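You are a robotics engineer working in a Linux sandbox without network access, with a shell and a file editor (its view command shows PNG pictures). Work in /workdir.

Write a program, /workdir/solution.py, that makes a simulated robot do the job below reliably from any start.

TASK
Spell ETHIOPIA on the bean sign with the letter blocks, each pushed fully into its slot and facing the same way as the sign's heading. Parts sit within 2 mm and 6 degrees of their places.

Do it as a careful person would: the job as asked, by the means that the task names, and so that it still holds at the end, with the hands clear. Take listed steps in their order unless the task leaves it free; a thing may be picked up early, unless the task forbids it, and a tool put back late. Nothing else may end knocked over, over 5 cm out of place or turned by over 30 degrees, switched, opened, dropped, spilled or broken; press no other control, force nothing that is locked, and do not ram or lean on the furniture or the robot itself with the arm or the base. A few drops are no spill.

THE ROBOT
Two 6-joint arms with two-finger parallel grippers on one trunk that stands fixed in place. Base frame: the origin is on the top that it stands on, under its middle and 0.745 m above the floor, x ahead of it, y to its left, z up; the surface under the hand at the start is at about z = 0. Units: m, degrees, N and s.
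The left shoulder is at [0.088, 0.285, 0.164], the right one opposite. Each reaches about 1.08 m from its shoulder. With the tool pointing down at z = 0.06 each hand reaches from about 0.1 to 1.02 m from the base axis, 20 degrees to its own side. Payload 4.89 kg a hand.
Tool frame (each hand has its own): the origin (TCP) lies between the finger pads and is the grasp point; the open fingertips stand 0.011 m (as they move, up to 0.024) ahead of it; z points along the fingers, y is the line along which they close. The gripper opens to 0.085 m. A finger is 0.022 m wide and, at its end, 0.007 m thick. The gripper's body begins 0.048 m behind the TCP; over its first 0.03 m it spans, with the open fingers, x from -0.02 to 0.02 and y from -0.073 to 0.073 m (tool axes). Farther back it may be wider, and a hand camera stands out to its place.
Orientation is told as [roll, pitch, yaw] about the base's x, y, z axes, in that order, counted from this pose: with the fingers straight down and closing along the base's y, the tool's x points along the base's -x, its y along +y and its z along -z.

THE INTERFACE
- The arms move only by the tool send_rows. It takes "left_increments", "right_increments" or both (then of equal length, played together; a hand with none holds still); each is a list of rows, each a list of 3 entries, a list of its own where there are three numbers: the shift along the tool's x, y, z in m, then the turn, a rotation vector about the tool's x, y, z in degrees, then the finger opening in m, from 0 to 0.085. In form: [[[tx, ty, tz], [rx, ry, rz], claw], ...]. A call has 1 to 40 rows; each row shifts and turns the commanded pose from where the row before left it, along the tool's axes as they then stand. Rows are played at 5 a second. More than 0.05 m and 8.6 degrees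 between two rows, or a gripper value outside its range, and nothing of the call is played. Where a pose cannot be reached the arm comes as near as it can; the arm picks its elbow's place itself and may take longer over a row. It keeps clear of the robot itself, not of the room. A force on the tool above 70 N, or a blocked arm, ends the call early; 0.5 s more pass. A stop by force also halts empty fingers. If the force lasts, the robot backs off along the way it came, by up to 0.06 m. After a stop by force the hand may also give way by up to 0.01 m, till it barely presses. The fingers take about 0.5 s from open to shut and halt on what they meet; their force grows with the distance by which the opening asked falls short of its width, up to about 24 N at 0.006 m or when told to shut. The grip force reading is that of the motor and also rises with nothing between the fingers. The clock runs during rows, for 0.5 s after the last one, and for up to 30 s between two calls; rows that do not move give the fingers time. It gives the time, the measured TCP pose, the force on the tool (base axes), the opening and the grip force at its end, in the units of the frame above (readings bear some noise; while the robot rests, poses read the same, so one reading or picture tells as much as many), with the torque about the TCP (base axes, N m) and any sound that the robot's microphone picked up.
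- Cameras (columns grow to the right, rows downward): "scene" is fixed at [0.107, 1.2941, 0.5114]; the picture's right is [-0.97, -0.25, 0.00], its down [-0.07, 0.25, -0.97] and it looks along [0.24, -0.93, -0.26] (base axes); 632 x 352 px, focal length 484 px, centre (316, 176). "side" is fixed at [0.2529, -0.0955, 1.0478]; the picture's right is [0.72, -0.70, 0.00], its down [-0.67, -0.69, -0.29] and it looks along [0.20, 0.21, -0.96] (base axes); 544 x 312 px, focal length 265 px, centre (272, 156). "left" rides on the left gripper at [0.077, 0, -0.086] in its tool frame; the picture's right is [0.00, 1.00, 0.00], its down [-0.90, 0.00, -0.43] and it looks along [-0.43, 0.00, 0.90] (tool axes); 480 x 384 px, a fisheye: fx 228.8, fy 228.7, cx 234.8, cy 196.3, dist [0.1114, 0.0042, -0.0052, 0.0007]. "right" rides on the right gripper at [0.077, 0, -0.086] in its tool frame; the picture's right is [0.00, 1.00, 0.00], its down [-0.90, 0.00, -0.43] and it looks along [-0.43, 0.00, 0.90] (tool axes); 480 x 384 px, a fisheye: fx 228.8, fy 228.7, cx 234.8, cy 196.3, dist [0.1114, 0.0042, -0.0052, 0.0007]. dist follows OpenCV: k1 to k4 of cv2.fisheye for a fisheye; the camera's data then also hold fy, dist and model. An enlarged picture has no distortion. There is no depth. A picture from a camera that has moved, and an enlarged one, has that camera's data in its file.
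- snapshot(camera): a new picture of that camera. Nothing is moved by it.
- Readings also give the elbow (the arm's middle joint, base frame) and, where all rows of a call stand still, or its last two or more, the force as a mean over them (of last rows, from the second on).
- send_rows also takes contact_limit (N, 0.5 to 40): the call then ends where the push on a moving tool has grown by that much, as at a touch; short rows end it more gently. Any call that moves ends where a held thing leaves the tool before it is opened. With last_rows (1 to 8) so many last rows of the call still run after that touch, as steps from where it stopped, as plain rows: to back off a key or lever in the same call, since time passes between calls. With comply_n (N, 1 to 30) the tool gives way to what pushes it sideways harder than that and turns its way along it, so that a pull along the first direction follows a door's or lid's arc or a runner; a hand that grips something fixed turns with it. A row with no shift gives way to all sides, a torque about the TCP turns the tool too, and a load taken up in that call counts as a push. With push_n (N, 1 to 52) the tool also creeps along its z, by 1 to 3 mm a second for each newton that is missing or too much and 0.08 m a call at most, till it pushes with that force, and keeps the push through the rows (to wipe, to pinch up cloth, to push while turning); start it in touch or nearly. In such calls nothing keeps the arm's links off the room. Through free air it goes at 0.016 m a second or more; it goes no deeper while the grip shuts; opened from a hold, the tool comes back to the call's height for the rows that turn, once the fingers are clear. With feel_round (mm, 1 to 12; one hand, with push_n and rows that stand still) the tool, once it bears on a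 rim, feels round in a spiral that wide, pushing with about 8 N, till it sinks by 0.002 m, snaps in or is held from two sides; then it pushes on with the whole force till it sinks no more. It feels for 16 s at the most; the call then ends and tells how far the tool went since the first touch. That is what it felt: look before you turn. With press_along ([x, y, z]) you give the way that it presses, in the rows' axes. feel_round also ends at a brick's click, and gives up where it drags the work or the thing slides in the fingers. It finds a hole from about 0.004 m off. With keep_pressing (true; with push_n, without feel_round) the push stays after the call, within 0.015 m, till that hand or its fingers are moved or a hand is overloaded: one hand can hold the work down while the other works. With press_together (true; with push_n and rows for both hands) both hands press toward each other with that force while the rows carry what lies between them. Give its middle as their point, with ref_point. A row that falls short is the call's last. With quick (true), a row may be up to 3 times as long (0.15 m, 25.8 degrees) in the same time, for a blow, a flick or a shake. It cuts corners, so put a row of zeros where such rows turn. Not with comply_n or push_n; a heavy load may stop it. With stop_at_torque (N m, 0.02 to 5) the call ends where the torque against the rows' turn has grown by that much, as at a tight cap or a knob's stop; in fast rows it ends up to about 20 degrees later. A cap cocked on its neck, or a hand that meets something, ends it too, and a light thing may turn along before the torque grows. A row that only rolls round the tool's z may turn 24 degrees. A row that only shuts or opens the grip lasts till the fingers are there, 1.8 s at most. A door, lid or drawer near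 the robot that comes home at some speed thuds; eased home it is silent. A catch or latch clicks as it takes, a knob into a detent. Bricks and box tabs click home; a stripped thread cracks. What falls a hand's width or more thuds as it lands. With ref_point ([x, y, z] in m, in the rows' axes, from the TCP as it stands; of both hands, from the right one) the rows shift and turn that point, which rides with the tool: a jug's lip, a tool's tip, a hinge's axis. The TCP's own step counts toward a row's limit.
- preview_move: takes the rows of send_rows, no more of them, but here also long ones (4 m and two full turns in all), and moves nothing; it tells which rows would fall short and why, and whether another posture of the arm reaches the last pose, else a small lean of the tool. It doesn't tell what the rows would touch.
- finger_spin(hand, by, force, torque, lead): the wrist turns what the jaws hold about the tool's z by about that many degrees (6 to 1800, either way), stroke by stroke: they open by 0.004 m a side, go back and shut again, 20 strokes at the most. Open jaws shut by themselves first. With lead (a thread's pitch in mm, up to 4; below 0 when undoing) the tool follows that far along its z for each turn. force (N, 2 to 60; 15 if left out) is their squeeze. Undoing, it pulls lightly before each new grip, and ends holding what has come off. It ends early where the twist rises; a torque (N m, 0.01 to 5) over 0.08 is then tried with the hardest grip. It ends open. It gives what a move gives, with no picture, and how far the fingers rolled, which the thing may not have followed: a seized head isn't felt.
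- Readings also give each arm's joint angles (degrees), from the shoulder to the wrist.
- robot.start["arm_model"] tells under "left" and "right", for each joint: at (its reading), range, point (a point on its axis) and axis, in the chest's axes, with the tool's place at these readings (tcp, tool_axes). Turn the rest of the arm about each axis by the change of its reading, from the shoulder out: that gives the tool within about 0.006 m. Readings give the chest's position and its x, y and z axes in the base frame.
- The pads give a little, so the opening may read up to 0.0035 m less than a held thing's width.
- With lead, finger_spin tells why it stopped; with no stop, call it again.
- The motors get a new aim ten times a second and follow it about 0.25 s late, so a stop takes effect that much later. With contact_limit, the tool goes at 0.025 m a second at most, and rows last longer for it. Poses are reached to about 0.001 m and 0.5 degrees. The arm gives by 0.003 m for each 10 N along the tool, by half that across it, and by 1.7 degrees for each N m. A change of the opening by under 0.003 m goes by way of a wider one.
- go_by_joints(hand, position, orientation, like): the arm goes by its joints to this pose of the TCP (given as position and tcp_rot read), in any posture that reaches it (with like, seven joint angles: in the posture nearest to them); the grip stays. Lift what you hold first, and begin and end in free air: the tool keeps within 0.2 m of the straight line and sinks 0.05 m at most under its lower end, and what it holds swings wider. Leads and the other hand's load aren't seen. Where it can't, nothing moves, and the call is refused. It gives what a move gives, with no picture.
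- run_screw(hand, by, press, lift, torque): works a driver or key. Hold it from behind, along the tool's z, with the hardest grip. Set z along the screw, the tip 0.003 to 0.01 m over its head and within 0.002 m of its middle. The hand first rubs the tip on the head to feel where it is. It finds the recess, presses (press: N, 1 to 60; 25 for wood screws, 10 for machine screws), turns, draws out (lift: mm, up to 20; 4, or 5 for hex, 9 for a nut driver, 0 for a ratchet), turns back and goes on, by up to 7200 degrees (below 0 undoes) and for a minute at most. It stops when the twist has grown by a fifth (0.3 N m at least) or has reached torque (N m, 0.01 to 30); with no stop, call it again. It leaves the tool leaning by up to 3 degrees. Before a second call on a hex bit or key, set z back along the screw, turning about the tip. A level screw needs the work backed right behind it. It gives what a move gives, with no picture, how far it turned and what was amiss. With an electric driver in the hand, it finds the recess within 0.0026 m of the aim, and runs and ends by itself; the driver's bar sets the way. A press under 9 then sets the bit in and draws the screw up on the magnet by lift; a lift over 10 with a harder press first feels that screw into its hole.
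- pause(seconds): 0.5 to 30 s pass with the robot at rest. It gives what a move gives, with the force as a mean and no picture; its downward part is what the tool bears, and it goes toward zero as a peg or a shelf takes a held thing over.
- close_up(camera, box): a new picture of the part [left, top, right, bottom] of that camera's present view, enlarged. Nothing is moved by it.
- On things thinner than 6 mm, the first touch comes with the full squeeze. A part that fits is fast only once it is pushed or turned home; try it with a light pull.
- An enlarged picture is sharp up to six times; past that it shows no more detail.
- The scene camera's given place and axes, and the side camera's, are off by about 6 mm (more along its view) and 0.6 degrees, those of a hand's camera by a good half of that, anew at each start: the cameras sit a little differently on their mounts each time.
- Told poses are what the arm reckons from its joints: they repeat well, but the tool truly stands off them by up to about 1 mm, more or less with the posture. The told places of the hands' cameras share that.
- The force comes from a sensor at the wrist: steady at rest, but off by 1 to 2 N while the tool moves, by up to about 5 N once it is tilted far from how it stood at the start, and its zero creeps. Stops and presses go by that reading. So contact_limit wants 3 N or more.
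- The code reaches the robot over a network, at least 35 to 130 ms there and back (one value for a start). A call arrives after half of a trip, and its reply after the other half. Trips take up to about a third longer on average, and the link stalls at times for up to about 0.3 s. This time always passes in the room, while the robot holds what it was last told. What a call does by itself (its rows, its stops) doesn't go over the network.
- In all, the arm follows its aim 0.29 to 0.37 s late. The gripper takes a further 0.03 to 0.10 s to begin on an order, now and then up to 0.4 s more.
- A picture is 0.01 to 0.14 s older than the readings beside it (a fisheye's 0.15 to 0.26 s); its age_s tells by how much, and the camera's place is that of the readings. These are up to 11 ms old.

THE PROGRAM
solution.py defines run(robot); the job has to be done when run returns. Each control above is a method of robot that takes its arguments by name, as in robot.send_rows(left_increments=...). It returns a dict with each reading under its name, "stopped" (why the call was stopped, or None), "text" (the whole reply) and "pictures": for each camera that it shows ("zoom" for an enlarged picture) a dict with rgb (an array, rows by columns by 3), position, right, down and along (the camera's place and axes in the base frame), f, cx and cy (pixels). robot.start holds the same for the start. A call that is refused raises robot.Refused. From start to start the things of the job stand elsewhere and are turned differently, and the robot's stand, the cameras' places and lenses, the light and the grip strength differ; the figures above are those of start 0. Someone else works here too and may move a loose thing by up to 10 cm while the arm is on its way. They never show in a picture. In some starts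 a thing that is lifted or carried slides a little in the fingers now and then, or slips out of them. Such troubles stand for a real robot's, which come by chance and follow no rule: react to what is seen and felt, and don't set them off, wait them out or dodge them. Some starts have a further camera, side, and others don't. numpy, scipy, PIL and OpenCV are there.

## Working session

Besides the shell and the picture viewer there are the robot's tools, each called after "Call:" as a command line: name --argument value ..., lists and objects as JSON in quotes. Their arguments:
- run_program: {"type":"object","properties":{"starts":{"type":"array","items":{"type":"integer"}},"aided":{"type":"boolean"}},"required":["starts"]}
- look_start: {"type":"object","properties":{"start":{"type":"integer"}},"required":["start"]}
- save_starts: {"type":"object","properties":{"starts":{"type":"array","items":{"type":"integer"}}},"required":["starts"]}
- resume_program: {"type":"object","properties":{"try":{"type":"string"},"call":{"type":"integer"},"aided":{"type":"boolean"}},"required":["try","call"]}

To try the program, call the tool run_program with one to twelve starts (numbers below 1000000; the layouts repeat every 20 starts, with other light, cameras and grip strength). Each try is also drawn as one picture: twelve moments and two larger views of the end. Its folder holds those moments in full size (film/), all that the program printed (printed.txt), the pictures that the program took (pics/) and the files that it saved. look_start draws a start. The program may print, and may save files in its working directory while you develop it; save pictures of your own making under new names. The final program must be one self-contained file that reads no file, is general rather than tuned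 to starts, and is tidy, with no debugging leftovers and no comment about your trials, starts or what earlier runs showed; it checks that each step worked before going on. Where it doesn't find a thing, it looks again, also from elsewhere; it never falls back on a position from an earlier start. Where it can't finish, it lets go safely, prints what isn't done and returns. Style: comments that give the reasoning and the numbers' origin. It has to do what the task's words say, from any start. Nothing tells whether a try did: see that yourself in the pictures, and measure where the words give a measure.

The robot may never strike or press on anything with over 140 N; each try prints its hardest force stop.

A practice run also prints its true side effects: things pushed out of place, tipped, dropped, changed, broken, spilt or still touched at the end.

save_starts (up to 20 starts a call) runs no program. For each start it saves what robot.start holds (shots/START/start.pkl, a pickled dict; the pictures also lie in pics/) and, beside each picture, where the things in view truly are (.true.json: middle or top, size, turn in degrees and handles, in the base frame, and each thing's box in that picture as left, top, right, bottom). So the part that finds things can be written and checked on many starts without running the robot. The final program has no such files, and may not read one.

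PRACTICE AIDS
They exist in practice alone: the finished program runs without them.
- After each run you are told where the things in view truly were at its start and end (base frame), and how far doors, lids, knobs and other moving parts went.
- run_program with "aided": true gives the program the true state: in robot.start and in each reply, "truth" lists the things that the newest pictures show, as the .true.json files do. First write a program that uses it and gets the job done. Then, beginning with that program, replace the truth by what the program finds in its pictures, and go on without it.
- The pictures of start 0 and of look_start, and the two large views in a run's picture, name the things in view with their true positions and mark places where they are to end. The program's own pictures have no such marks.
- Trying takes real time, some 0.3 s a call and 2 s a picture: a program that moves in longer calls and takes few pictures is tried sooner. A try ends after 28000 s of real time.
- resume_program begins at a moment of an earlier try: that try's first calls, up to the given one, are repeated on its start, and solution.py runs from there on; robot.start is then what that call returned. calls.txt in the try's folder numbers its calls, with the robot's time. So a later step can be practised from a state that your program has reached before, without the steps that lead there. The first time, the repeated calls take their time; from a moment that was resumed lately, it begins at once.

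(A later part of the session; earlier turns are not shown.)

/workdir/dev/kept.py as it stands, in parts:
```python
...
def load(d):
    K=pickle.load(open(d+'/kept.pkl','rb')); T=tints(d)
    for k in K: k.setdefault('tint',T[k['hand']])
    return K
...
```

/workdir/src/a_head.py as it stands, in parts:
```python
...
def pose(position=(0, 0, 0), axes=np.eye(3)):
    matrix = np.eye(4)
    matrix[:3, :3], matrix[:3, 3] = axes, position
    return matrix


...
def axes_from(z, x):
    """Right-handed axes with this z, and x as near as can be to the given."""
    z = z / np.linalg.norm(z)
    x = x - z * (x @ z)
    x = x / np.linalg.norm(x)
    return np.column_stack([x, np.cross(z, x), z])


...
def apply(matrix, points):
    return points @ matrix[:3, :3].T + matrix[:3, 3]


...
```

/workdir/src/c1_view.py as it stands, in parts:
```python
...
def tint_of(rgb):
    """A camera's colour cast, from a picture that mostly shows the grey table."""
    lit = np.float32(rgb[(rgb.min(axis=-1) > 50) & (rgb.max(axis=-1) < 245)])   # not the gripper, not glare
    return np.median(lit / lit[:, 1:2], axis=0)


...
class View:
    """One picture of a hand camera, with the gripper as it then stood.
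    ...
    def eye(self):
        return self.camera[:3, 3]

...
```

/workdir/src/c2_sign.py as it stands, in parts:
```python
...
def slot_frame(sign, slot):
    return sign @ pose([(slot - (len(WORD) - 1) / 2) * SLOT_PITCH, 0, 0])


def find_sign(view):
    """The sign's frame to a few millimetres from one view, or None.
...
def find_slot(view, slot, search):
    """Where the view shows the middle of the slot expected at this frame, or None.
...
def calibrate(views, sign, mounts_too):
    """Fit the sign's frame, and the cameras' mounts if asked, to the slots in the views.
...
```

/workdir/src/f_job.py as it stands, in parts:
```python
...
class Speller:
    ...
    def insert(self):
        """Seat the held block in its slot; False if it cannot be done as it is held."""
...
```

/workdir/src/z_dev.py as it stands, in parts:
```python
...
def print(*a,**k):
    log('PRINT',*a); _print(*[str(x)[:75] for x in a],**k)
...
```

View /tmp/m.png

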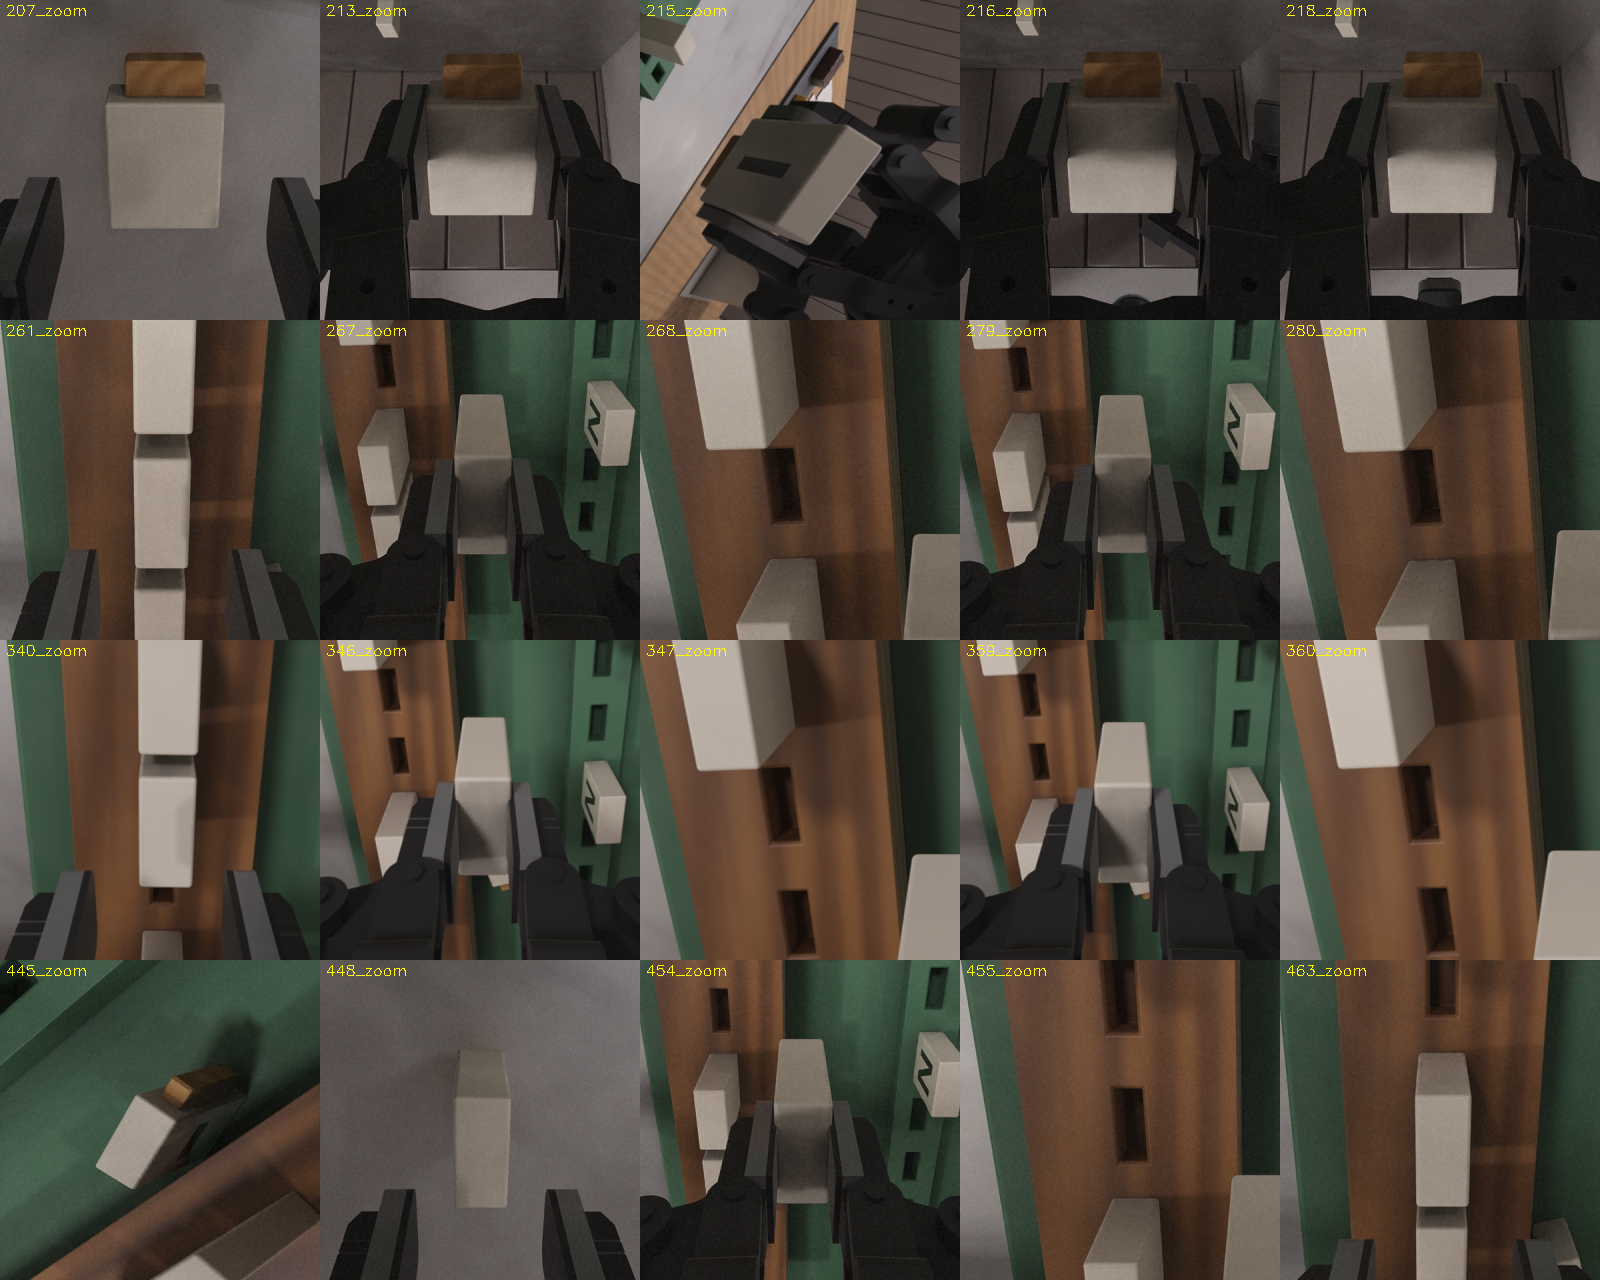

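View /tmp/m2.png

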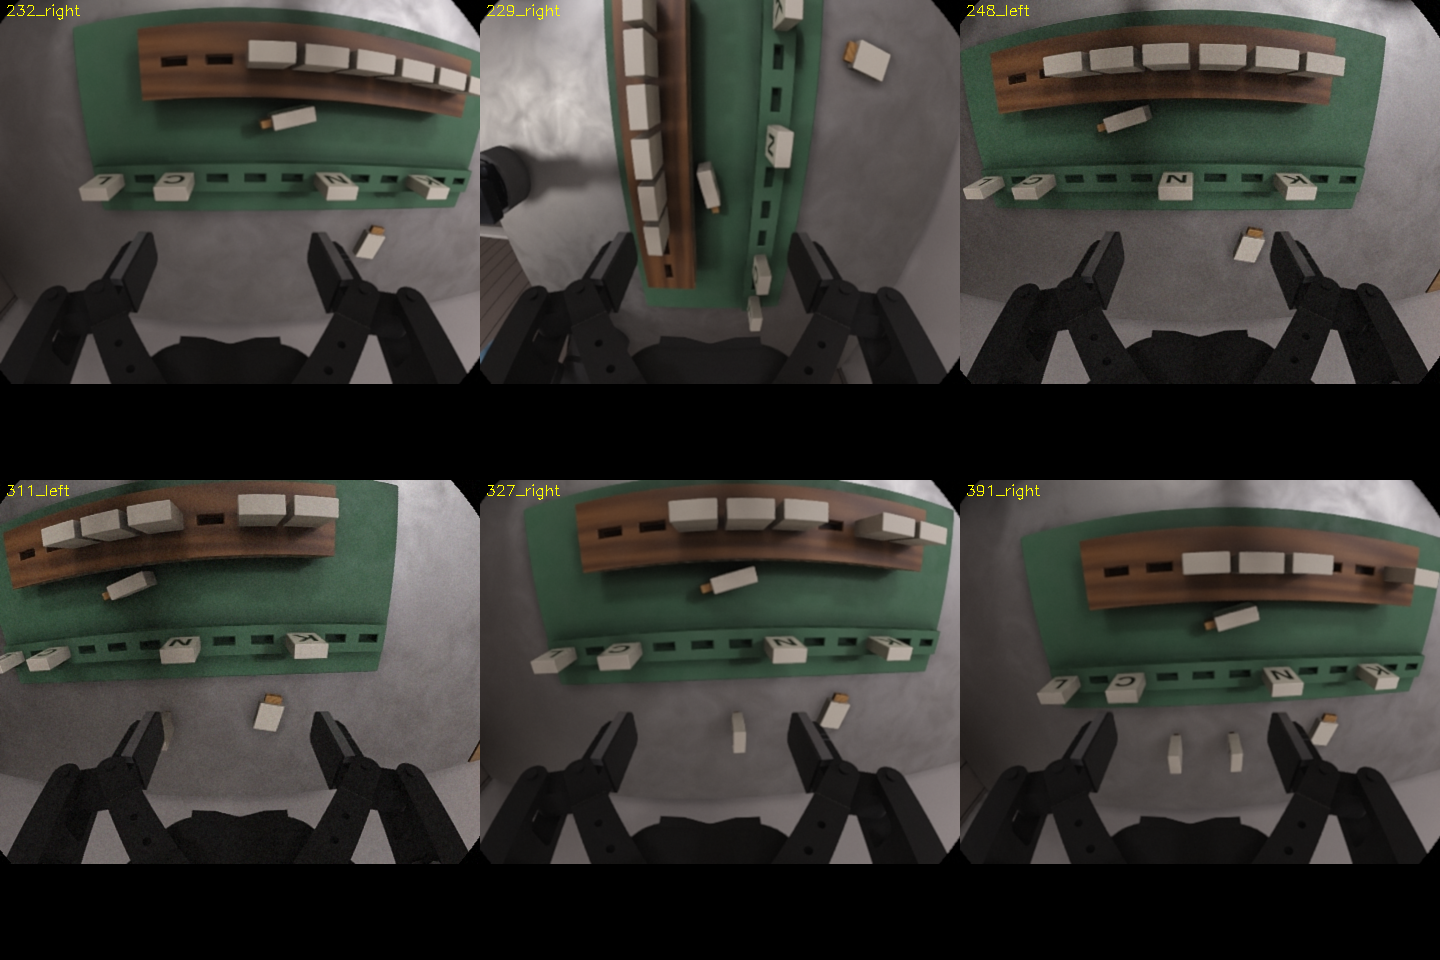

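```bash
cd /workdir; cat src/c1_view.py src/c2_sign.py | grep -v '#DEV$'; cat runs/016_start100/pics/232_right.json; cat runs/016_start100/pics/267_zoom.json
```

```text
# --------------------------------------------------------------------------
# The gripper's shape and the hand cameras
# --------------------------------------------------------------------------

# The hand camera in tool axes, as the robot's description gives it.
CAMERA_ON_TOOL = pose([0.077, 0, -0.086], axes_from(np.array([-0.431, 0, 0.902]), Y))

# A finger in slices, measured in side views: how far back from the tip a slice
# begins and ends, its half width, and its thickness outward from the pad.
FINGER = [(0.000, 0.006, 0.011, 0.0075), (0.006, 0.012, 0.011, 0.016), (0.012, 0.019, 0.011, 0.019),
          (0.019, 0.032, 0.012, 0.025), (0.032, 0.046, 0.014, 0.032)]

# Behind the palm: the gripper's body, its plug housing, and the camera.
WRIST_BOXES = [box([-0.04, -0.04, -0.16], [0.04, 0.04, -0.078]), box([-0.058, -0.03, -0.12], [0, 0.03, -0.08]),
               box([0.04, -0.03, -0.13], [0.105, 0.03, -0.078])]


def tip_ahead(opening):
    """How far the fingertips are ahead of the TCP.

    They swing on 57.5 mm links: 11 mm ahead when open, 24 mm when nearly shut."""
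    return np.sqrt(0.0575 ** 2 - (opening / 2 - 0.0055) ** 2) - 0.033


def finger_boxes(opening):
    """Both fingers, their knuckles and the palm, in tool axes."""
    inner, tip = opening / 2, tip_ahead(opening)
    boxes = []
    for side in (-1, 1):
        boxes += [box([-half, side * inner, tip - begins], [half, side * (inner + thickness), tip - ends])
                  for begins, ends, half, thickness in FINGER]
        boxes += [box([-0.02, side * min(inner, 0.02), tip - 0.046], [0.02, side * (inner + 0.034), -0.048])]
    return boxes + [box([-0.02, -0.073, -0.085], [0.02, 0.073, -0.048])]


@functools.cache
def gripper_points(opening):
    """Points that fill the gripper; closest near the tips, where room is tight."""
    boxes = finger_boxes(opening) + WRIST_BOXES
    return np.vstack([points_in([part], 0.0045 if part[0][2, 3] > -0.005 else 0.012 if part[1][0] < 0.03 else 0.03)
                      for part in boxes])


def tint_of(rgb):
    """A camera's colour cast, from a picture that mostly shows the grey table."""
    lit = np.float32(rgb[(rgb.min(axis=-1) > 50) & (rgb.max(axis=-1) < 245)])   # not the gripper, not glare
    return np.median(lit / lit[:, 1:2], axis=0)


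def is_pale(colours):
    """Log red less log green is -0.14 to 0.04 for cream, under -0.2 for the board, over 0.16 for wood."""
    return np.abs(colours[..., 0] - colours[..., 1] + 0.035) < 0.135


def is_brown(colours):
    """Log red less log blue is under 0.15 for cream, and 0.25 to 0.7 for wood."""
    return colours[..., 0] - colours[..., 2] > 0.2


class View:
    """One picture of a hand camera, with the gripper as it then stood.

    The camera's place is worked out from the tool's and the mount's error: the
    place that the picture tells strays from the tool's by up to 3 mm."""

    def __init__(self, hand, picture, tool, opening, mount, tint, other_hand=()):
        self.hand, self.picture, self.tool, self.mount = hand, picture, tool, mount
        told = axes_from(np.array(picture["along"]), np.array(picture["right"]))
        self.aim = pose(axes=(tool @ CAMERA_ON_TOOL)[:3, :3].T @ told)   # a close-up looks at its box's middle
        self.fingers = placed(tool, finger_boxes(opening))
        self.blockers = self.fingers + list(other_hand)
        self.fisheye = picture.get("model") == "fisheye"
        self.blur = 0.7 if self.fisheye else 1.5   # pixels; a close-up has more to spare
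        # Logarithms make an edge equally strong in glare and in shadow; the
        # added 12 keeps the grain of dark parts small.
        self.shade = np.log(cv2.GaussianBlur(np.float32(picture["rgb"] / tint), (0, 0), self.blur) + 12)

    @property
    def camera(self):
        return self.tool @ CAMERA_ON_TOOL @ self.mount @ self.aim

    @property
    def eye(self):
        return self.camera[:3, 3]

    def project(self, points):
        """The pixels (column, row) at which points of the base frame appear."""
        lens, camera = self.picture, self.camera.astype(points.dtype)
        local = (points - camera[:3, 3]) @ camera[:3, :3]
        if self.fisheye:
            radius = np.hypot(local[..., 0], local[..., 1]) + 1e-12
            angle = np.minimum(np.arctan2(radius, local[..., 2]), 1.6)   # the formula fails behind the lens
            scale = angle * np.polyval(np.array([*lens["dist"][::-1], 1], points.dtype), angle ** 2) / radius
        else:
            scale = 1 / np.maximum(local[..., 2], 1e-6)
        # The told centre counts from the picture's corner, not a pixel's middle.
        return np.stack([local[..., 0] * scale * lens["f"] + (lens["cx"] - 0.5),
                         local[..., 1] * scale * lens.get("fy", lens["f"]) + (lens["cy"] - 0.5)], axis=-1)

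    def shows(self, pixels, border=3):
        """Which pixels are in the picture; the fisheye's corners are black."""
        size = np.array(self.shade.shape[1::-1])
        inside = ((pixels > border) & (pixels < size - border)).all(axis=-1)
        if self.fisheye:
            inside &= np.linalg.norm(pixels - [self.picture["cx"], self.picture["cy"]], axis=-1) < 272 - border
        return inside

    def sees(self, points, boxes=()):
        """Which points are in the picture, and behind no gripper and no box."""
        return self.shows(self.project(points)) & ~hidden(self.eye, points, self.blockers + list(boxes))

    def beside_fingers(self):
        """A mask of the pixels that show the room: quicker than sees for many points."""
        mask = np.ascontiguousarray(self.shows(np.indices(self.shade.shape[1::-1]).T), np.uint8)
        for part in self.fingers:
            cv2.fillConvexPoly(mask, cv2.convexHull(np.int32(self.project(points_in([part], 0.01)))), 0)
        return np.float32(cv2.erode(mask, np.ones((5, 5), np.uint8)))

    @staticmethod
    def at(image, pixels):
        """An image's values at pixels of any array shape; 0 outside of it."""
        flat = pixels.reshape(-1, 2).astype(np.float32)
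        padded = np.resize(flat, (len(flat) // 1000 + 1, 1000, 2))   # remap wants rows of limited length
        values = cv2.remap(image, padded, None, cv2.INTER_LINEAR)
        return values.reshape(-1, *image.shape[2:])[:len(flat)].reshape(pixels.shape[:-1] + image.shape[2:])

    def colours(self, points):
        """The log colours at these points, and whether each is beside the fingers."""
        pixels = self.project(points)
        return self.at(self.shade, pixels), self.at(self.beside_fingers, pixels) > 0.99


# --------------------------------------------------------------------------
# Finding the sign, and calibrating the hand cameras on its slots
# --------------------------------------------------------------------------

# The sign's frame: origin in the middle of its top, x in the reading
# direction, y away from the reader, z up. Sizes are measured in close-ups.
SIGN_TOP = 0.057
SLOT_PITCH = 0.043
SLOT_HALF = np.array([0.0125, 0.0045])
SLOT_RIM = -0.001      # the dark opening begins under a chamfer

# What stands fixed, in the frame of a sign that is read from the robot's side:
# the sign, the rack behind it, the board under both, and the table. The sizes
# and the distances of the room's walls are measured in pictures.
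FIXTURES = [box([-0.185, -0.036, -SIGN_TOP], [0.185, 0.035, 0]),
            box([-0.278, 0.112, -SIGN_TOP], [0.278, 0.148, 0.028 - SIGN_TOP]),
            box([-0.29, -0.065, -SIGN_TOP], [0.29, 0.185, 0.012 - SIGN_TOP]),
            box([-1, -1, -1], [1, 1, -SIGN_TOP])]
WALL_BEHIND_SIGN, WALL_RIGHT_OF_SIGN = 0.46, 0.66


def slot_frame(sign, slot):
    return sign @ pose([(slot - (len(WORD) - 1) / 2) * SLOT_PITCH, 0, 0])


def find_sign(view):
    """The sign's frame to a few millimetres from one view, or None.

    The sign is the place where eight dark spots at the slots' pitch lie in a
    row on reddish wood. It is taken to be read from the robot's side."""
    step = 0.002
    grid = plane_grid(pose([view.eye[0], view.eye[1], SIGN_TOP]), 0.45, 0.45, step)
    colours, free = view.colours(grid)
    red = cv2.GaussianBlur(colours[..., 0], (0, 0), 1)
    darker = cv2.morphologyEx(red, cv2.MORPH_BLACKHAT, np.ones((9, 9), np.uint8))
    wood = cv2.blur((colours[..., 0] - colours[..., 1] > 0.12) * np.float32(free), (15, 15))
    spots = np.minimum(darker, 0.5) * wood
    best = (0, None)
    for angle in range(-180, 0):
        along = heading(angle)[:2] * SLOT_PITCH / step
        score = 0
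        for place in np.arange(-3.5, 4, 0.5):   # the slots count for it, the webs between against
            shift = np.float32([[1, 0, -place * along[0]], [0, 1, -place * along[1]]])
            score = score + cv2.warpAffine(spots, shift, spots.shape[::-1]) * (1 if place % 1 else -1)
        score = cv2.GaussianBlur(score, (0, 0), 1.5)
        if score.max() > best[0]:
            best = (score.max(), pose(grid.reshape(-1, 3)[score.argmax()], axes_from(Z, heading(angle))))
    return best[1] if best[0] > 1.5 else None   # a whole row scores about 3, anything else under 0.5


def find_slot(view, slot, search):
    """Where the view shows the middle of the slot expected at this frame, or None.

    The opening is the rectangle whose four sides all step from dark to light."""
    step, reach = 0.00025, 4
    half = np.round(SLOT_HALF / step).astype(int)
    grid = plane_grid(slot @ pose([0, 0, SLOT_RIM]), *(SLOT_HALF + search + 2 * reach * step), step)
    colours, free = view.colours(grid)
    sight = view.eye - slot[:3, 3]
    if not free.all() or sight[2] < np.hypot(*sight[:2]):   # flatter than 45 degrees, the rim hides it
        return None
    red = cv2.GaussianBlur(colours[..., 0], (0, 0), 1.2)
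    ends = cv2.blur(np.gradient(red, axis=1), (1, 2 * half[1] - 7))
    sides = cv2.blur(np.gradient(red, axis=0), (2 * half[0] - 7, 1))
    steps = np.array([np.roll(ends, -half[0], 1), -np.roll(ends, half[0], 1),
                      np.roll(sides, -half[1], 0), -np.roll(sides, half[1], 0)])
    inside = np.s_[half[1] + 2 * reach:-half[1] - 2 * reach, half[0] + 2 * reach:-half[0] - 2 * reach]
    score = np.sqrt(np.maximum(steps, 0)).mean(axis=0)[inside]
    row, column = np.unravel_index(score.argmax(), score.shape)
    if min(side[inside][row, column] for side in steps) < 0.012:   # 5 % of brightness a mm
        return None
    weights = np.maximum(score - 0.9 * score.max(), 0)
    return np.tensordot(weights, grid[inside], 2) / weights.sum()


def calibrate(views, sign, mounts_too):
    """Fit the sign's frame, and the cameras' mounts if asked, to the slots in the views.

    A mount is off by some 4 mm and 0.4 degrees, which views at different yaws
    tell apart from the sign's own place. The mounts are set in the views.
    Returns the frame, and how many of each hand's sightings agree with it."""
    def unpack(numbers):
        for hand, mount in zip(HANDS, numbers[3:].reshape(-1, 6)):
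            for view in views:
                if view.hand == hand:
                    view.mount = pose(mount[:3], Rotation.from_rotvec(mount[3:]).as_matrix())
        return sign @ pose([*numbers[:2], 0]) @ rotation(Z, np.degrees(numbers[2]))

    def slot_errors(numbers):   # in units of the 0.3 pixels that are to be expected
        frame = unpack(numbers)
        return np.array([(view.project(apply(slot_frame(frame, slot), SLOT_RIM * Z)) - pixel) / 0.3
                         for view, slot, pixel in sightings]).reshape(-1, 2)

    expected = np.r_[0.005, 0.005, 0.005, np.tile(np.repeat([0.004, 0.007], 3), 2 * mounts_too)]
    numbers = np.zeros(len(expected))
    for search in (0.016, 0.003):   # first as widely as the slots' pitch allows, then closely
        frame, sightings = unpack(numbers), []
        for view, slot in itertools.product(views, range(len(WORD))):
            middle = find_slot(view, slot_frame(frame, slot), search)
            if middle is not None:
                sightings.append((view, slot, view.project(middle)))
        numbers = least_squares(lambda guess: np.r_[guess / expected, slot_errors(guess).ravel()],
                                numbers, loss="soft_l1", x_scale=0.004).x
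    agree = np.abs(slot_errors(numbers)).max(axis=1) < 3
    return unpack(numbers), collections.Counter(view.hand for (view, _, _), good in zip(sightings, agree) if good)


def heading_is_in_front(views, sign):
    """Whether the heading is on the side of the sign that the frame takes for its front.

    The heading is a black strip with white letters; the other side is bare wood."""
    back = plane_grid(sign @ pose([0, 0.035, -0.018], axes_from(Y, X)), 0.12, 0.008, 0.004)
    wood = [is_brown(colours[free]).mean() for view in views if (view.eye - sign[:3, 3]) @ sign[:3, 1] > 0.15
            for colours, free in [view.colours(back)] if free.mean() > 0.3]
    return not wood or np.mean(wood) > 0.3


{"position": [0.3081, -0.0694, 0.2858], "right": [0.005, 1.0, 0.0005], "down": [0.9033, -0.0047, 0.429], "along": [0.429, -0.0016, -0.9033], "f": 228.8, "cx": 234.8, "cy": 196.3, "fy": 228.7, "dist": [0.1114, 0.0042, -0.0052, 0.0007], "model": "fisheye", "age_s": 0.249}{"position": [0.3343, 0.1625, 0.2812], "right": [0.9992, -0.0385, -0.0039], "down": [-0.033, -0.9013, 0.4319], "along": [-0.0201, -0.4315, -0.9019], "f": 640.8, "cx": 236.0, "cy": 143.2, "age_s": 0.207}
```

```bash
cd /workdir; cat src/c3_blocks.py src/c5_held.py | grep -v '#DEV$'
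```

```text
# --------------------------------------------------------------------------
# Finding the blocks
# --------------------------------------------------------------------------

# A block's frame: origin in the middle of its cream body, axes as the sign's
# when it is seated. So the letter is on the -y face and the brown tenon on the
# -z end. The sizes are measured in close-ups.
BODY = np.array([0.018, 0.008, 0.023])   # half sizes
TENON = box([-0.012, -0.004, -0.035], [0.012, 0.004, -0.023])
BLOCK_BOXES = [box(-BODY, BODY), TENON]
BLOCK_POINTS = points_in(BLOCK_BOXES, 0.006)
BEVEL = 0.0003                           # rounded edges look this much smaller

# How a level block rests: which of its axes is upright, and its top's height.
# Flat, on edge or on its tenon, it may be on the table, the board, the rack or
# the sign; or it stands in a slot of either, or lies flat on a seated letter.
RESTING = [(upright, ground + height) for upright, height in ((1, 0.016), (0, 0.036), (2, 0.058))
           for ground in (0, 0.012, 0.028, SIGN_TOP)] + [(2, 0.074), (2, 0.103), (1, 0.119)]

# A cube's corners, and its twelve edges: the two faces that meet in each, and points along it.
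CORNERS = np.array(list(itertools.product((-1, 1), repeat=3)))
EDGE_FACES = np.array([np.insert(sides, axis, 0) for axis in range(3)
                       for sides in itertools.product((-1, 1), repeat=2)])
EDGE_POINTS = EDGE_FACES + (EDGE_FACES == 0) * np.linspace(-0.85, 0.85, 8)[:, None, None]

# The robot's trunk and the arms' feet have pale parts with edges, too.
ROBOT_BOXES = [box([-0.12, left - 0.06, 0], [ahead + 0.06, left + 0.06, 0.2])
               for ahead, left in ((0, 0), ARM_FOOT[:2], ARM_FOOT[:2] * [1, -1])]

# A true block's outline and tenon together score 0.65 to 0.95; chance edges stay under 0.57.
GOOD_FIT = 0.59


class Block:
    """A letter block. Till its letter is read, the frame may face either way."""

    def __init__(self, frame):
        self.frame, self.letter = frame, None
        self.blank = False   # whether the +y face has been seen to be bare

    @property
    def middle(self):
        return self.frame[:3, 3]


def boxes_of(blocks):
    return [part for block in blocks for part in placed(block.frame, BLOCK_BOXES)]


def outline_score(views, frames, boxes=None, slack=0.0, half=BODY):
    """How well a box's edges lie on steps of colour, from 0 to 1, for each frame.

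    A step counts half at 8 % of brightness, so that no single strong edge
    decides. With slack an edge may lie that far from its step. With boxes, the
    frames must lie close together: what is hidden at the first is left out."""
    total, weight = np.zeros(len(frames)), 4.0   # few edges in sight make no good score
    points = EDGE_POINTS * (half - BEVEL)
    ends = np.ascontiguousarray(apply_each(frames, points[[0, -1]]), np.float32)
    for view in views:
        eye = np.einsum("fi,fij->jf", view.eye - frames[:, :3, 3], frames[:, :3, :3])
        in_sight = np.ones((8, 12), bool) if boxes is None else view.sees(apply(frames[0], points), boxes)
        seen = in_sight.reshape(2, 4, 12, 1).all(axis=1) & (EDGE_FACES[..., None] * eye > half[:, None]).any(axis=1)
        first, last = view.project(ends).view(np.complex64)   # pixels as complex numbers
        across = 1j * (last - first) / (np.abs(last - first) + 1e-6)
        across *= np.hypot(1.4 * view.blur, slack * view.picture["f"] / np.linalg.norm(eye[:, 0]))
        pixels = first + np.multiply.outer(np.linspace(0, 1, 8, dtype=np.float32), last - first)
        steps = np.subtract(*(view.at(view.shade, (pixels + side).view(np.float32)) for side in (across, -across)))
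        # Averaging over half an edge before taking the size cancels the grain.
        contrast = np.sqrt(steps.reshape(2, 4, 12, -1, 3).mean(axis=1) ** 2 @ np.full(3, 1 / 3, np.float32))
        total = total + (seen * contrast / (contrast + 0.08)).sum(axis=(0, 1))
        weight = weight + seen.sum(axis=(0, 1))
    return total / weight


def fit_block(views, guess, boxes, shifts, turns, axes=np.eye(3), rounds=8, samples=80):
    """The frame near a guess that fits the views best, and its score.

    The guess may be off by about these shifts and turns, along and about the
    given axes. Each round samples round the best frames of the round before."""
    random = np.random.default_rng(0)
    spread = np.r_[shifts, np.radians(turns)]
    mean, scatter = np.zeros(6), np.eye(6)

    def frames_at(numbers):
        moves = numbers * spread
        frames = np.tile(guess, (len(moves), 1, 1))
        frames[:, :3, 3] += moves[:, :3] @ axes.T
        frames[:, :3, :3] = Rotation.from_rotvec(moves[:, 3:] @ axes.T).as_matrix() @ guess[:3, :3]
        return frames

    for _ in range(rounds):
        numbers = random.multivariate_normal(mean, scatter, samples)
        numbers[0] = mean
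        # A turn moves the edges by about 15 mm a radian.
        slack = 0.4 * np.linalg.norm(np.sqrt(np.diag(scatter)) * spread * np.repeat([1, 0.015], 3))
        # Where the picture leaves a choice, the frame nearest to the guess wins.
        merit = outline_score(views, frames_at(numbers), boxes, slack) - 0.002 * np.sum(numbers ** 2, axis=1)
        best = numbers[np.argsort(-merit)[:samples // 8]]
        scatter = 0.3 * scatter + 0.7 * (best - mean).T @ (best - mean) / len(best)
        mean = best.mean(axis=0)
    fitted = frames_at(mean[None])
    return fitted[0], outline_score(views, fitted, boxes)[0]


def search_block(views, place, boxes):
    """The frame near a place, turned any way, that fits the views best outside of the boxes.

    Frames are drawn at random; the best tenth are kept and scattered anew, ever less."""
    random = np.random.default_rng(0)
    boxes = sorted(boxes, key=lambda part: clearance(place, [part]))[:8]
    cores = points_in([(pose(), BODY - BODY[1])], 0.016)   # the middles of spheres that fill the body
    frames = np.tile(pose(place), (15000, 1, 1))
    frames[:, :3, :3] = Rotation.random(len(frames), random).as_matrix()
    for shift, turn, slack, count in ((0.008, 0, 0.004, 15000), (0.003, 10, 0.003, 9000), (0.002, 6, 0.002, 4500),
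                                      (0.001, 4, 0.001, 2700), (0.001, 3, 0.0005, 2700)):
        frames = np.repeat(frames, count // len(frames), axis=0)
        frames[:, :3, 3] += random.normal(0, shift, (count, 3))
        turns = Rotation.from_rotvec(random.normal(0, turn, (count, 3)), degrees=True)
        frames[:, :3, :3] = turns.as_matrix() @ frames[:, :3, :3]
        sunk = (BODY[1] - distances(apply_each(frames, cores), boxes)).max(axis=0) - slack
        merit = outline_score(views, frames, slack=slack) - 40 * np.maximum(sunk, 0)   # 0.2 for 5 mm
        frames = frames[np.argsort(-merit)[:count // 10]]
    return frames[0]


def nearest_views(views, point, count=7):
    """The views that show a point largest."""
    showing = [view for view in views if view.sees(point)]
    return sorted(showing, key=lambda view: np.linalg.norm(view.eye - point) / view.picture["f"])[:count]


def resting_frame(upright, middle, angle):
    """A block with this axis upright and the longer of the others at this angle."""
    longer = 0 if upright == 2 else 2
    third = 3 - upright - longer
    axes = np.zeros((3, 3))
    axes[:, upright], axes[:, longer] = Z, heading(angle)
    axes[:, third] = np.cross(axes[:, (third + 1) % 3], axes[:, (third + 2) % 3])
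    return pose(middle, axes)


def edge_field(views, grid):
    """The views' mean edge direction on a plane, and how often it looks cream or grey.

    Directions are complex numbers with the angle doubled, so that it does not
    matter which side is the brighter. Only edges that truly lie on the plane
    fall together in all views. Near views count most."""
    field, pale, count = 0, 0, 1e-3
    for view in views:
        colours, free = view.colours(grid)
        weight = free * np.exp(-np.sum((grid - view.eye)[..., :2] ** 2, axis=-1) / 0.3 ** 2)
        slope = (cv2.Sobel(colours, -1, 1, 0) + 1j * cv2.Sobel(colours, -1, 0, 1)) / 4
        field = field + weight * (slope ** 2).mean(axis=-1) / ((np.abs(slope) ** 2).mean(axis=-1) + 0.06 ** 2)
        pale = pale + weight * is_pale(colours)
        count = count + weight
    return field / (count + 0.5), pale / count


def line_kernel(middle, reach):
    """A filter that averages along a line, given in pixels from its centre."""
    points = middle + np.linspace(-0.8, 0.8, 24)[:, None] * reach
    columns, rows = (np.maximum(1 - np.abs(np.arange(-16, 17) - points[:, [axis]]), 0) for axis in (0, 1))
    return np.float32(rows.T @ columns / len(points))


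def top_faces(views, area, half_size, resting, least):
    """Guesses at blocks, best first, from pale rectangles at their tops' heights.

    A true top scores 0.5 to 0.85 and chance edges seldom more than 0.4."""
    step, angles, guesses = 0.002, np.arange(0, 180, 7.5), []
    for upright, height in resting:
        grid = np.float32(plane_grid(pose([*area[:2], height]), *half_size, step))
        field, pale = edge_field(views, grid)
        short, long = np.sort(np.delete(BODY, upright)) / step
        scores = []
        for angle in angles:
            along, across = long * heading(angle)[:2], short * heading(angle + 90)[:2]
            aligned = np.float32(np.real(field * np.exp(-2j * np.radians(angle))))
            sides = [cv2.filter2D(polarity * aligned, -1, line_kernel(side * middle, reach))
                     for polarity, middle, reach in ((1, along, across), (-1, across, along)) for side in (-1, 1)]
            scores.append(np.prod(np.maximum(sides, 0.01), axis=0) ** 0.25)   # all four sides must show
        score, best_angle = np.max(scores, axis=0) * (cv2.blur(pale, (5, 5)) > 0.7), angles[np.argmax(scores, axis=0)]
        for peak in zip(*np.nonzero((score > least) & (score == ndimage.maximum_filter(score, 9)))):
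            guesses.append((score[peak], resting_frame(upright, grid[peak] - BODY[upright] * Z, best_angle[peak])))
    return [frame for _, frame in sorted(guesses, key=lambda guess: -guess[0])]


def share_that_looks(looks, views, points, boxes):
    """The share of the sightings of these points in which they have a colour."""
    sightings = [looks(view.colours(points)[0])[view.sees(points, boxes)] for view in views]
    return np.concatenate([[False], *sightings]).mean()


def tenon_first(views, frame, boxes):
    """The frame with its -z end where the tenon is, and how well that shows: 0.6 or more at best.

    On the sign both ends show against brown, so the tenon's outline counts too.
    The frame is None if neither end has a tenon, nor could be hiding it."""
    ends, boxes = [frame, frame @ rotation(X, 180)], [*boxes, (frame, BODY)]
    inside = points_in([(TENON[0], TENON[1] * [0.6, 0.3, 0.3])], 0.008)
    signs = [share_that_looks(is_brown, views, apply(end, inside), boxes)
             * outline_score(views, (end @ TENON[0])[None], boxes, half=TENON[1])[0] for end in ends]
    if max(signs) > 0.2:
        return ends[np.argmax(signs)], max(signs)
    return next((end for end in ends if end[2, 2] > 0.85), None), 0


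def overlaps(frame, boxes):
    """Whether a block's body would be inside these boxes; its tenon may be, in a slot."""
    return clearance(apply(frame, points_in(BLOCK_BOXES[:1], 0.008)), boxes) < -0.0025


def block_near(views, guess, boxes):
    """The frame of a block at or next to a level guess, or None.

    A fallen block may lean on something, and then only resembles the guess. A
    free fit gains up to 0.02 on a level one by chance, so it must gain more.
    If the best fit is on a known block, the guess was a mere echo of that."""
    views, fits = nearest_views(views, guess[:3, 3]), []
    level, tilted = (guess, [0.0015, 0.0015, 0], [0, 0, 4], 0.035), (guess, [0.003] * 3, [8] * 3, 0)
    any_way = search_block(views, guess[:3, 3], boxes), [0.001] * 3, [3] * 3, 0
    for start, shifts, turns, bonus in (level, tilted, any_way):
        frame, score = fit_block(views, start, boxes, shifts, turns, rounds=10, samples=160)
        pale = share_that_looks(is_pale, views, apply(frame, 0.8 * CORNERS * BODY), boxes)
        frame, tenon = tenon_first(views, frame, boxes)
        merit = score + 0.15 * tenon + bonus
        if frame is not None and merit > GOOD_FIT and pale > 0.75:
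            fits.append((merit, frame))
    _, frame = max(fits, key=lambda fit: fit[0], default=(0, None))
    return None if frame is None or overlaps(frame, boxes) else frame


def find_blocks(views, area, half_size, fixtures):
    """All blocks that the views show round a point, the plainest first."""
    blocks = []
    for guess in top_faces(views, area, half_size, RESTING, 0.3):
        while not overlaps(guess, ROBOT_BOXES + boxes_of(blocks)):   # the search may come upon a neighbour first
            frame = block_near(views, guess, ROBOT_BOXES + fixtures + boxes_of(blocks))
            if frame is None:
                break
            blocks.append(Block(frame))
    return blocks


# --------------------------------------------------------------------------
# Measuring a block between the fingers
# --------------------------------------------------------------------------

def between_fingers(view, eye, angles):
    """Along a fan of rays: how well each lies on an edge (0 to 1), and its log colour.

    The rays lie in the tool's x-z plane, midway between the pads; their angles
    are in radians from the tool's z toward its -x."""
    middles = eye * [1, 0, 1] + 0.13 * np.column_stack([-np.sin(angles), 0 * angles, np.cos(angles)])
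    strip = middles[:, None] + np.linspace(-0.0025, 0.0025, 12)[:, None] * Y   # narrower than the tenon
    pixels = view.project(apply(view.tool, strip))
    colours = view.at(view.shade, pixels).mean(axis=1)
    steps = np.sqrt(np.mean((np.roll(colours, 4, axis=0) - np.roll(colours, -4, axis=0)) ** 2, axis=1))
    shown = ndimage.binary_erosion(view.shows(pixels).all(axis=1), iterations=9)
    peaks = shown & (steps == ndimage.maximum_filter1d(steps, 9))
    nearness = np.exp(-0.5 * ((angles[:, None] - angles[peaks]) / 0.0035) ** 2)   # 0.45 mm at the block
    return np.max(nearness * steps[peaks] / (steps[peaks] + 0.08), axis=1, initial=0), colours


def fit_held(view, in_hand):
    """How a block lies in the hand, by that hand's camera; None if it is not made out.

    It can only slide along the pads and turn between them, so its edges that
    run from pad to pad tell all. Many poses are drawn as they are likely to
    come about, and weighed by how well edges and colours then match. Points of
    the tool's x-z plane are complex numbers here."""
    angles, eye = np.arange(-0.2, 1.5, 0.001), apply(np.linalg.inv(view.tool), view.eye)
    on_edge, colours = between_fingers(view, eye, angles)
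    in_plane = np.abs(in_hand[1, :3]) < 0.5
    parts = placed(in_hand, BLOCK_BOXES[:1 + in_plane[2]])   # end to end, the tenon is off the plane

    def in_sight(part, shares):
        points = apply(part[0], np.unique(shares * in_plane, axis=0) * (part[1] - BEVEL))
        return points[~hidden(eye, points, [(frame, half - 2 * BEVEL) for frame, half in parts])] @ [1, 0, 1j]

    # Half of the poses are off only by what the grip was. The others have slid
    # too: by up to 15 mm, roughly as gravity pulls, and with some turn. That is
    # a degree or so if the block hangs straight down, and more as the tool leans.
    random, count = np.random.default_rng(0), 80000
    slid = np.arange(count) % 2
    swing = 1.1 + 2.7 * np.hypot(*view.tool[2, :2])
    turns = np.radians(np.where(slid, swing * random.standard_t(3, count), random.normal(0, 0.8, count)))
    downward = np.angle(-view.tool[2, :3] @ [1, 0, 1j]) + random.normal(0, 0.3, count)
    shifts = (np.where(slid, 0.0015, 0.0007) * (random.normal(size=(count, 2)) @ [1, 1j])
              + slid * random.uniform(0, 0.015, count) * np.exp(1j * downward))
    middle = in_hand[:3, 3] @ [1, 0, 1j]

    def rays_to(points):
        moved = middle + shifts[:, None] + (points - middle) * np.exp(1j * turns)[:, None]
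        return np.angle((moved - eye @ [1, 0, 1j]) / 1j)

    edges = rays_to(np.concatenate([in_sight(part, CORNERS) for part in parts]))
    found = np.interp(edges, angles, on_edge)
    faces = np.vstack([CORNERS * np.roll([1, 0.6, 0.6], axis) for axis in np.flatnonzero(in_plane)])
    coloured = np.hstack([np.interp(rays_to(in_sight(part, faces)), angles, looks(colours))
                          for part, looks in zip(parts, (is_pale, is_brown))]).mean(axis=1)
    weights = np.prod(0.1 + found, axis=1) ** 2 * np.exp(8 * coloured) * np.where(slid, 0.3, 1)
    weights *= (np.abs(edges - edges[weights.argmax()]) < 0.012).all(axis=1)   # no mean over rival poses
    shift, turn, found, coloured = (np.average(values, 0, weights) for values in (shifts, turns, found, coloured))
    if np.sort(found)[-2] < 0.25 or coloured < 0.75:   # two edges at least, and mostly the right colours
        return None
    turned = rotation(Y, -np.degrees(turn)) @ pose(axes=in_hand[:3, :3])
    return shifted(turned, in_hand[:3, 3] + [shift.real, 0, shift.imag])
```

```bash
cd /workdir; cat > dev/t_replay.py <<'E'
import sys,json,glob,os,cv2,numpy as np
sys.path.insert(0,'/workdir'); import solution as S
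np.set_printoptions(precision=4,suppress=True,linewidth=160)
d=sys.argv[1]
def pic(f):
    p=json.load(open(f[:-4]+'.json')); p['rgb']=cv2.imread(f)[...,::-1].copy(); return p
tint={h:S.tint_of(pic(f'{d}/pics/000_{h}.png')['rgb']) for h in S.HANDS}
mount={h:np.eye(4) for h in S.HANDS}
def view(f):
    h='left' if 'left' in f else 'right'; p=pic(f)
    cam=S.pose(p['position'],S.axes_from(np.array(p['along']),np.array(p['right'])))
    return S.View(h,p,cam@np.linalg.inv(S.CAMERA_ON_TOOL),0.085,mount[h],tint[h])
def views(a,b): return [view(f) for f in sorted(glob.glob(d+'/pics/*.png')) if a<=int(os.path.basename(f)[:3])<=b and 'zoom' not in f]
def show(t,st): print(t,st[:3,3],'yaw',np.degrees(np.arctan2(st[1,0],st[0,0])).round(2))
stand=S.find_sign(views(6,6)[0]); show('rough',stand)
V=views(9,43); stand,n=S.calibrate(V,stand,True); show('first',stand); print(n)
for v in V: mount[v.hand]=v.mount
first=stand
for a,b in ((229,258),(309,337),(389,417)):
    V=views(a,b)
    for search in (0.016,0.003):
        for i,v in enumerate(V):
            for s in range(8):
                m=S.find_slot(v,S.slot_frame(first,s),search)
                if m is not None: print('   ',search,i,v.hand,s,(S.apply(np.linalg.inv(S.slot_frame(first,s)),m)*1000).round(1)[:2])
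    stand,n=S.calibrate(V,stand,False); show(f'{a}',stand); print(n)
E
python3 dev/t_replay.py runs/016_start100
```

```text
rough [0.2754 0.0258 0.057 ] yaw -90.0
first [0.2762 0.0246 0.057 ] yaw -90.05
Counter({'left': 25, 'right': 23})
    0.016 1 right 6 [-0.2  0.2]
    0.016 1 right 7 [-0.2  0.2]
    0.016 2 right 6 [ 0.2 -0.1]
    0.016 2 right 7 [-0.  -0.2]
    0.016 3 right 6 [-1.1 -0.1]
    0.016 3 right 7 [-1.  -0.1]
    0.016 7 left 6 [ 1.5 -0.4]
    0.016 7 left 7 [ 1.  -0.5]
    0.016 8 left 7 [0.2 0.1]
    0.016 10 left 0 [ 3.9 13.7]
    0.003 1 right 6 [-0.2  0.2]
    0.003 1 right 7 [-0.2  0.2]
    0.003 2 right 6 [ 0.2 -0.1]
    0.003 2 right 7 [-0.  -0.2]
    0.003 3 right 6 [-1.1 -0.1]
    0.003 3 right 7 [-1.  -0.1]
    0.003 7 left 6 [ 1.5 -0.4]
    0.003 7 left 7 [ 1.  -0.5]
    0.003 8 left 7 [0.2 0.1]
229 [0.2827 0.0244 0.057 ] yaw -92.7
Counter({'right': 2, 'left': 1})
    0.016 0 left 6 [ 0.6 -0.6]
    0.016 1 left 0 [ 1.9 13.7]
    0.016 1 left 2 [0.6 0.6]
    0.016 3 left 2 [0.8 0.4]
    0.016 7 right 0 [ 4.4 12.6]
    0.016 7 right 2 [-0.6 -0.2]
    0.016 8 right 2 [-0.3  0.4]
    0.016 8 right 6 [-0.4  0.4]
    0.016 8 right 7 [-0.4  0.4]
    0.016 9 right 6 [0.9 0.3]
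    0.016 9 right 7 [0.6 0.3]
    0.016 10 right 6 [-0.8  0.1]
    0.016 10 right 7 [-0.9  0.1]
    0.003 0 left 6 [ 0.6 -0.6]
    0.003 1 left 2 [0.6 0.6]
    0.003 3 left 2 [0.8 0.4]
    0.003 7 right 2 [-0.6 -0.2]
    0.003 8 right 2 [-0.3  0.4]
    0.003 8 right 6 [-0.4  0.4]
    0.003 8 right 7 [-0.4  0.4]
    0.003 9 right 6 [0.9 0.3]
    0.003 9 right 7 [0.6 0.3]
    0.003 10 right 6 [-0.8  0.1]
    0.003 10 right 7 [-0.9  0.1]
309 [0.2821 0.024  0.057 ] yaw -92.75
Counter({'right': 2})
    0.016 0 right 1 [-0.5 -0.5]
    0.016 0 right 2 [-0.7 -0.5]
    0.016 1 right 1 [0.  0.1]
    0.016 1 right 6 [-0.1  0.3]
    0.016 1 right 7 [-0.2  0.4]
    0.016 2 right 6 [-0.1 -0.1]
    0.016 2 right 7 [-0.2  0. ]
    0.016 3 right 6 [-1.5  0.5]
    0.016 3 right 7 [-1.4  0.5]
    0.016 7 left 1 [-0.1  1. ]
    0.016 7 left 6 [0.5 0.4]
    0.016 7 left 7 [ 0.8 -0.2]
    0.016 8 left 0 [ 3.  14.2]
    0.016 8 left 1 [-0.1  0.7]
    0.016 8 left 2 [-0.   0.6]
    0.016 8 left 7 [-0.4  0.1]
    0.016 9 left 2 [-0.3  0.1]
    0.016 10 left 0 [ 2.9 14. ]
    0.016 10 left 1 [0.3 0.6]
    0.016 10 left 2 [0.3 0.2]
    0.003 0 right 1 [-0.5 -0.5]
    0.003 0 right 2 [-0.7 -0.5]
    0.003 1 right 1 [0.  0.1]
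    0.003 1 right 6 [-0.1  0.3]
    0.003 1 right 7 [-0.2  0.4]
    0.003 2 right 6 [-0.1 -0.1]
    0.003 2 right 7 [-0.2  0. ]
    0.003 3 right 6 [-1.5  0.5]
    0.003 3 right 7 [-1.4  0.5]
    0.003 7 left 1 [-0.1  1. ]
    0.003 7 left 6 [0.5 0.4]
    0.003 7 left 7 [ 0.8 -0.2]
    0.003 8 left 1 [-0.1  0.7]
    0.003 8 left 2 [-0.   0.6]
    0.003 8 left 7 [-0.4  0.1]
    0.003 9 left 2 [-0.3  0.1]
    0.003 10 left 1 [0.3 0.6]
    0.003 10 left 2 [0.3 0.2]
389 [0.2765 0.0247 0.057 ] yaw -90.09
Counter({'left': 8, 'right': 7})
```

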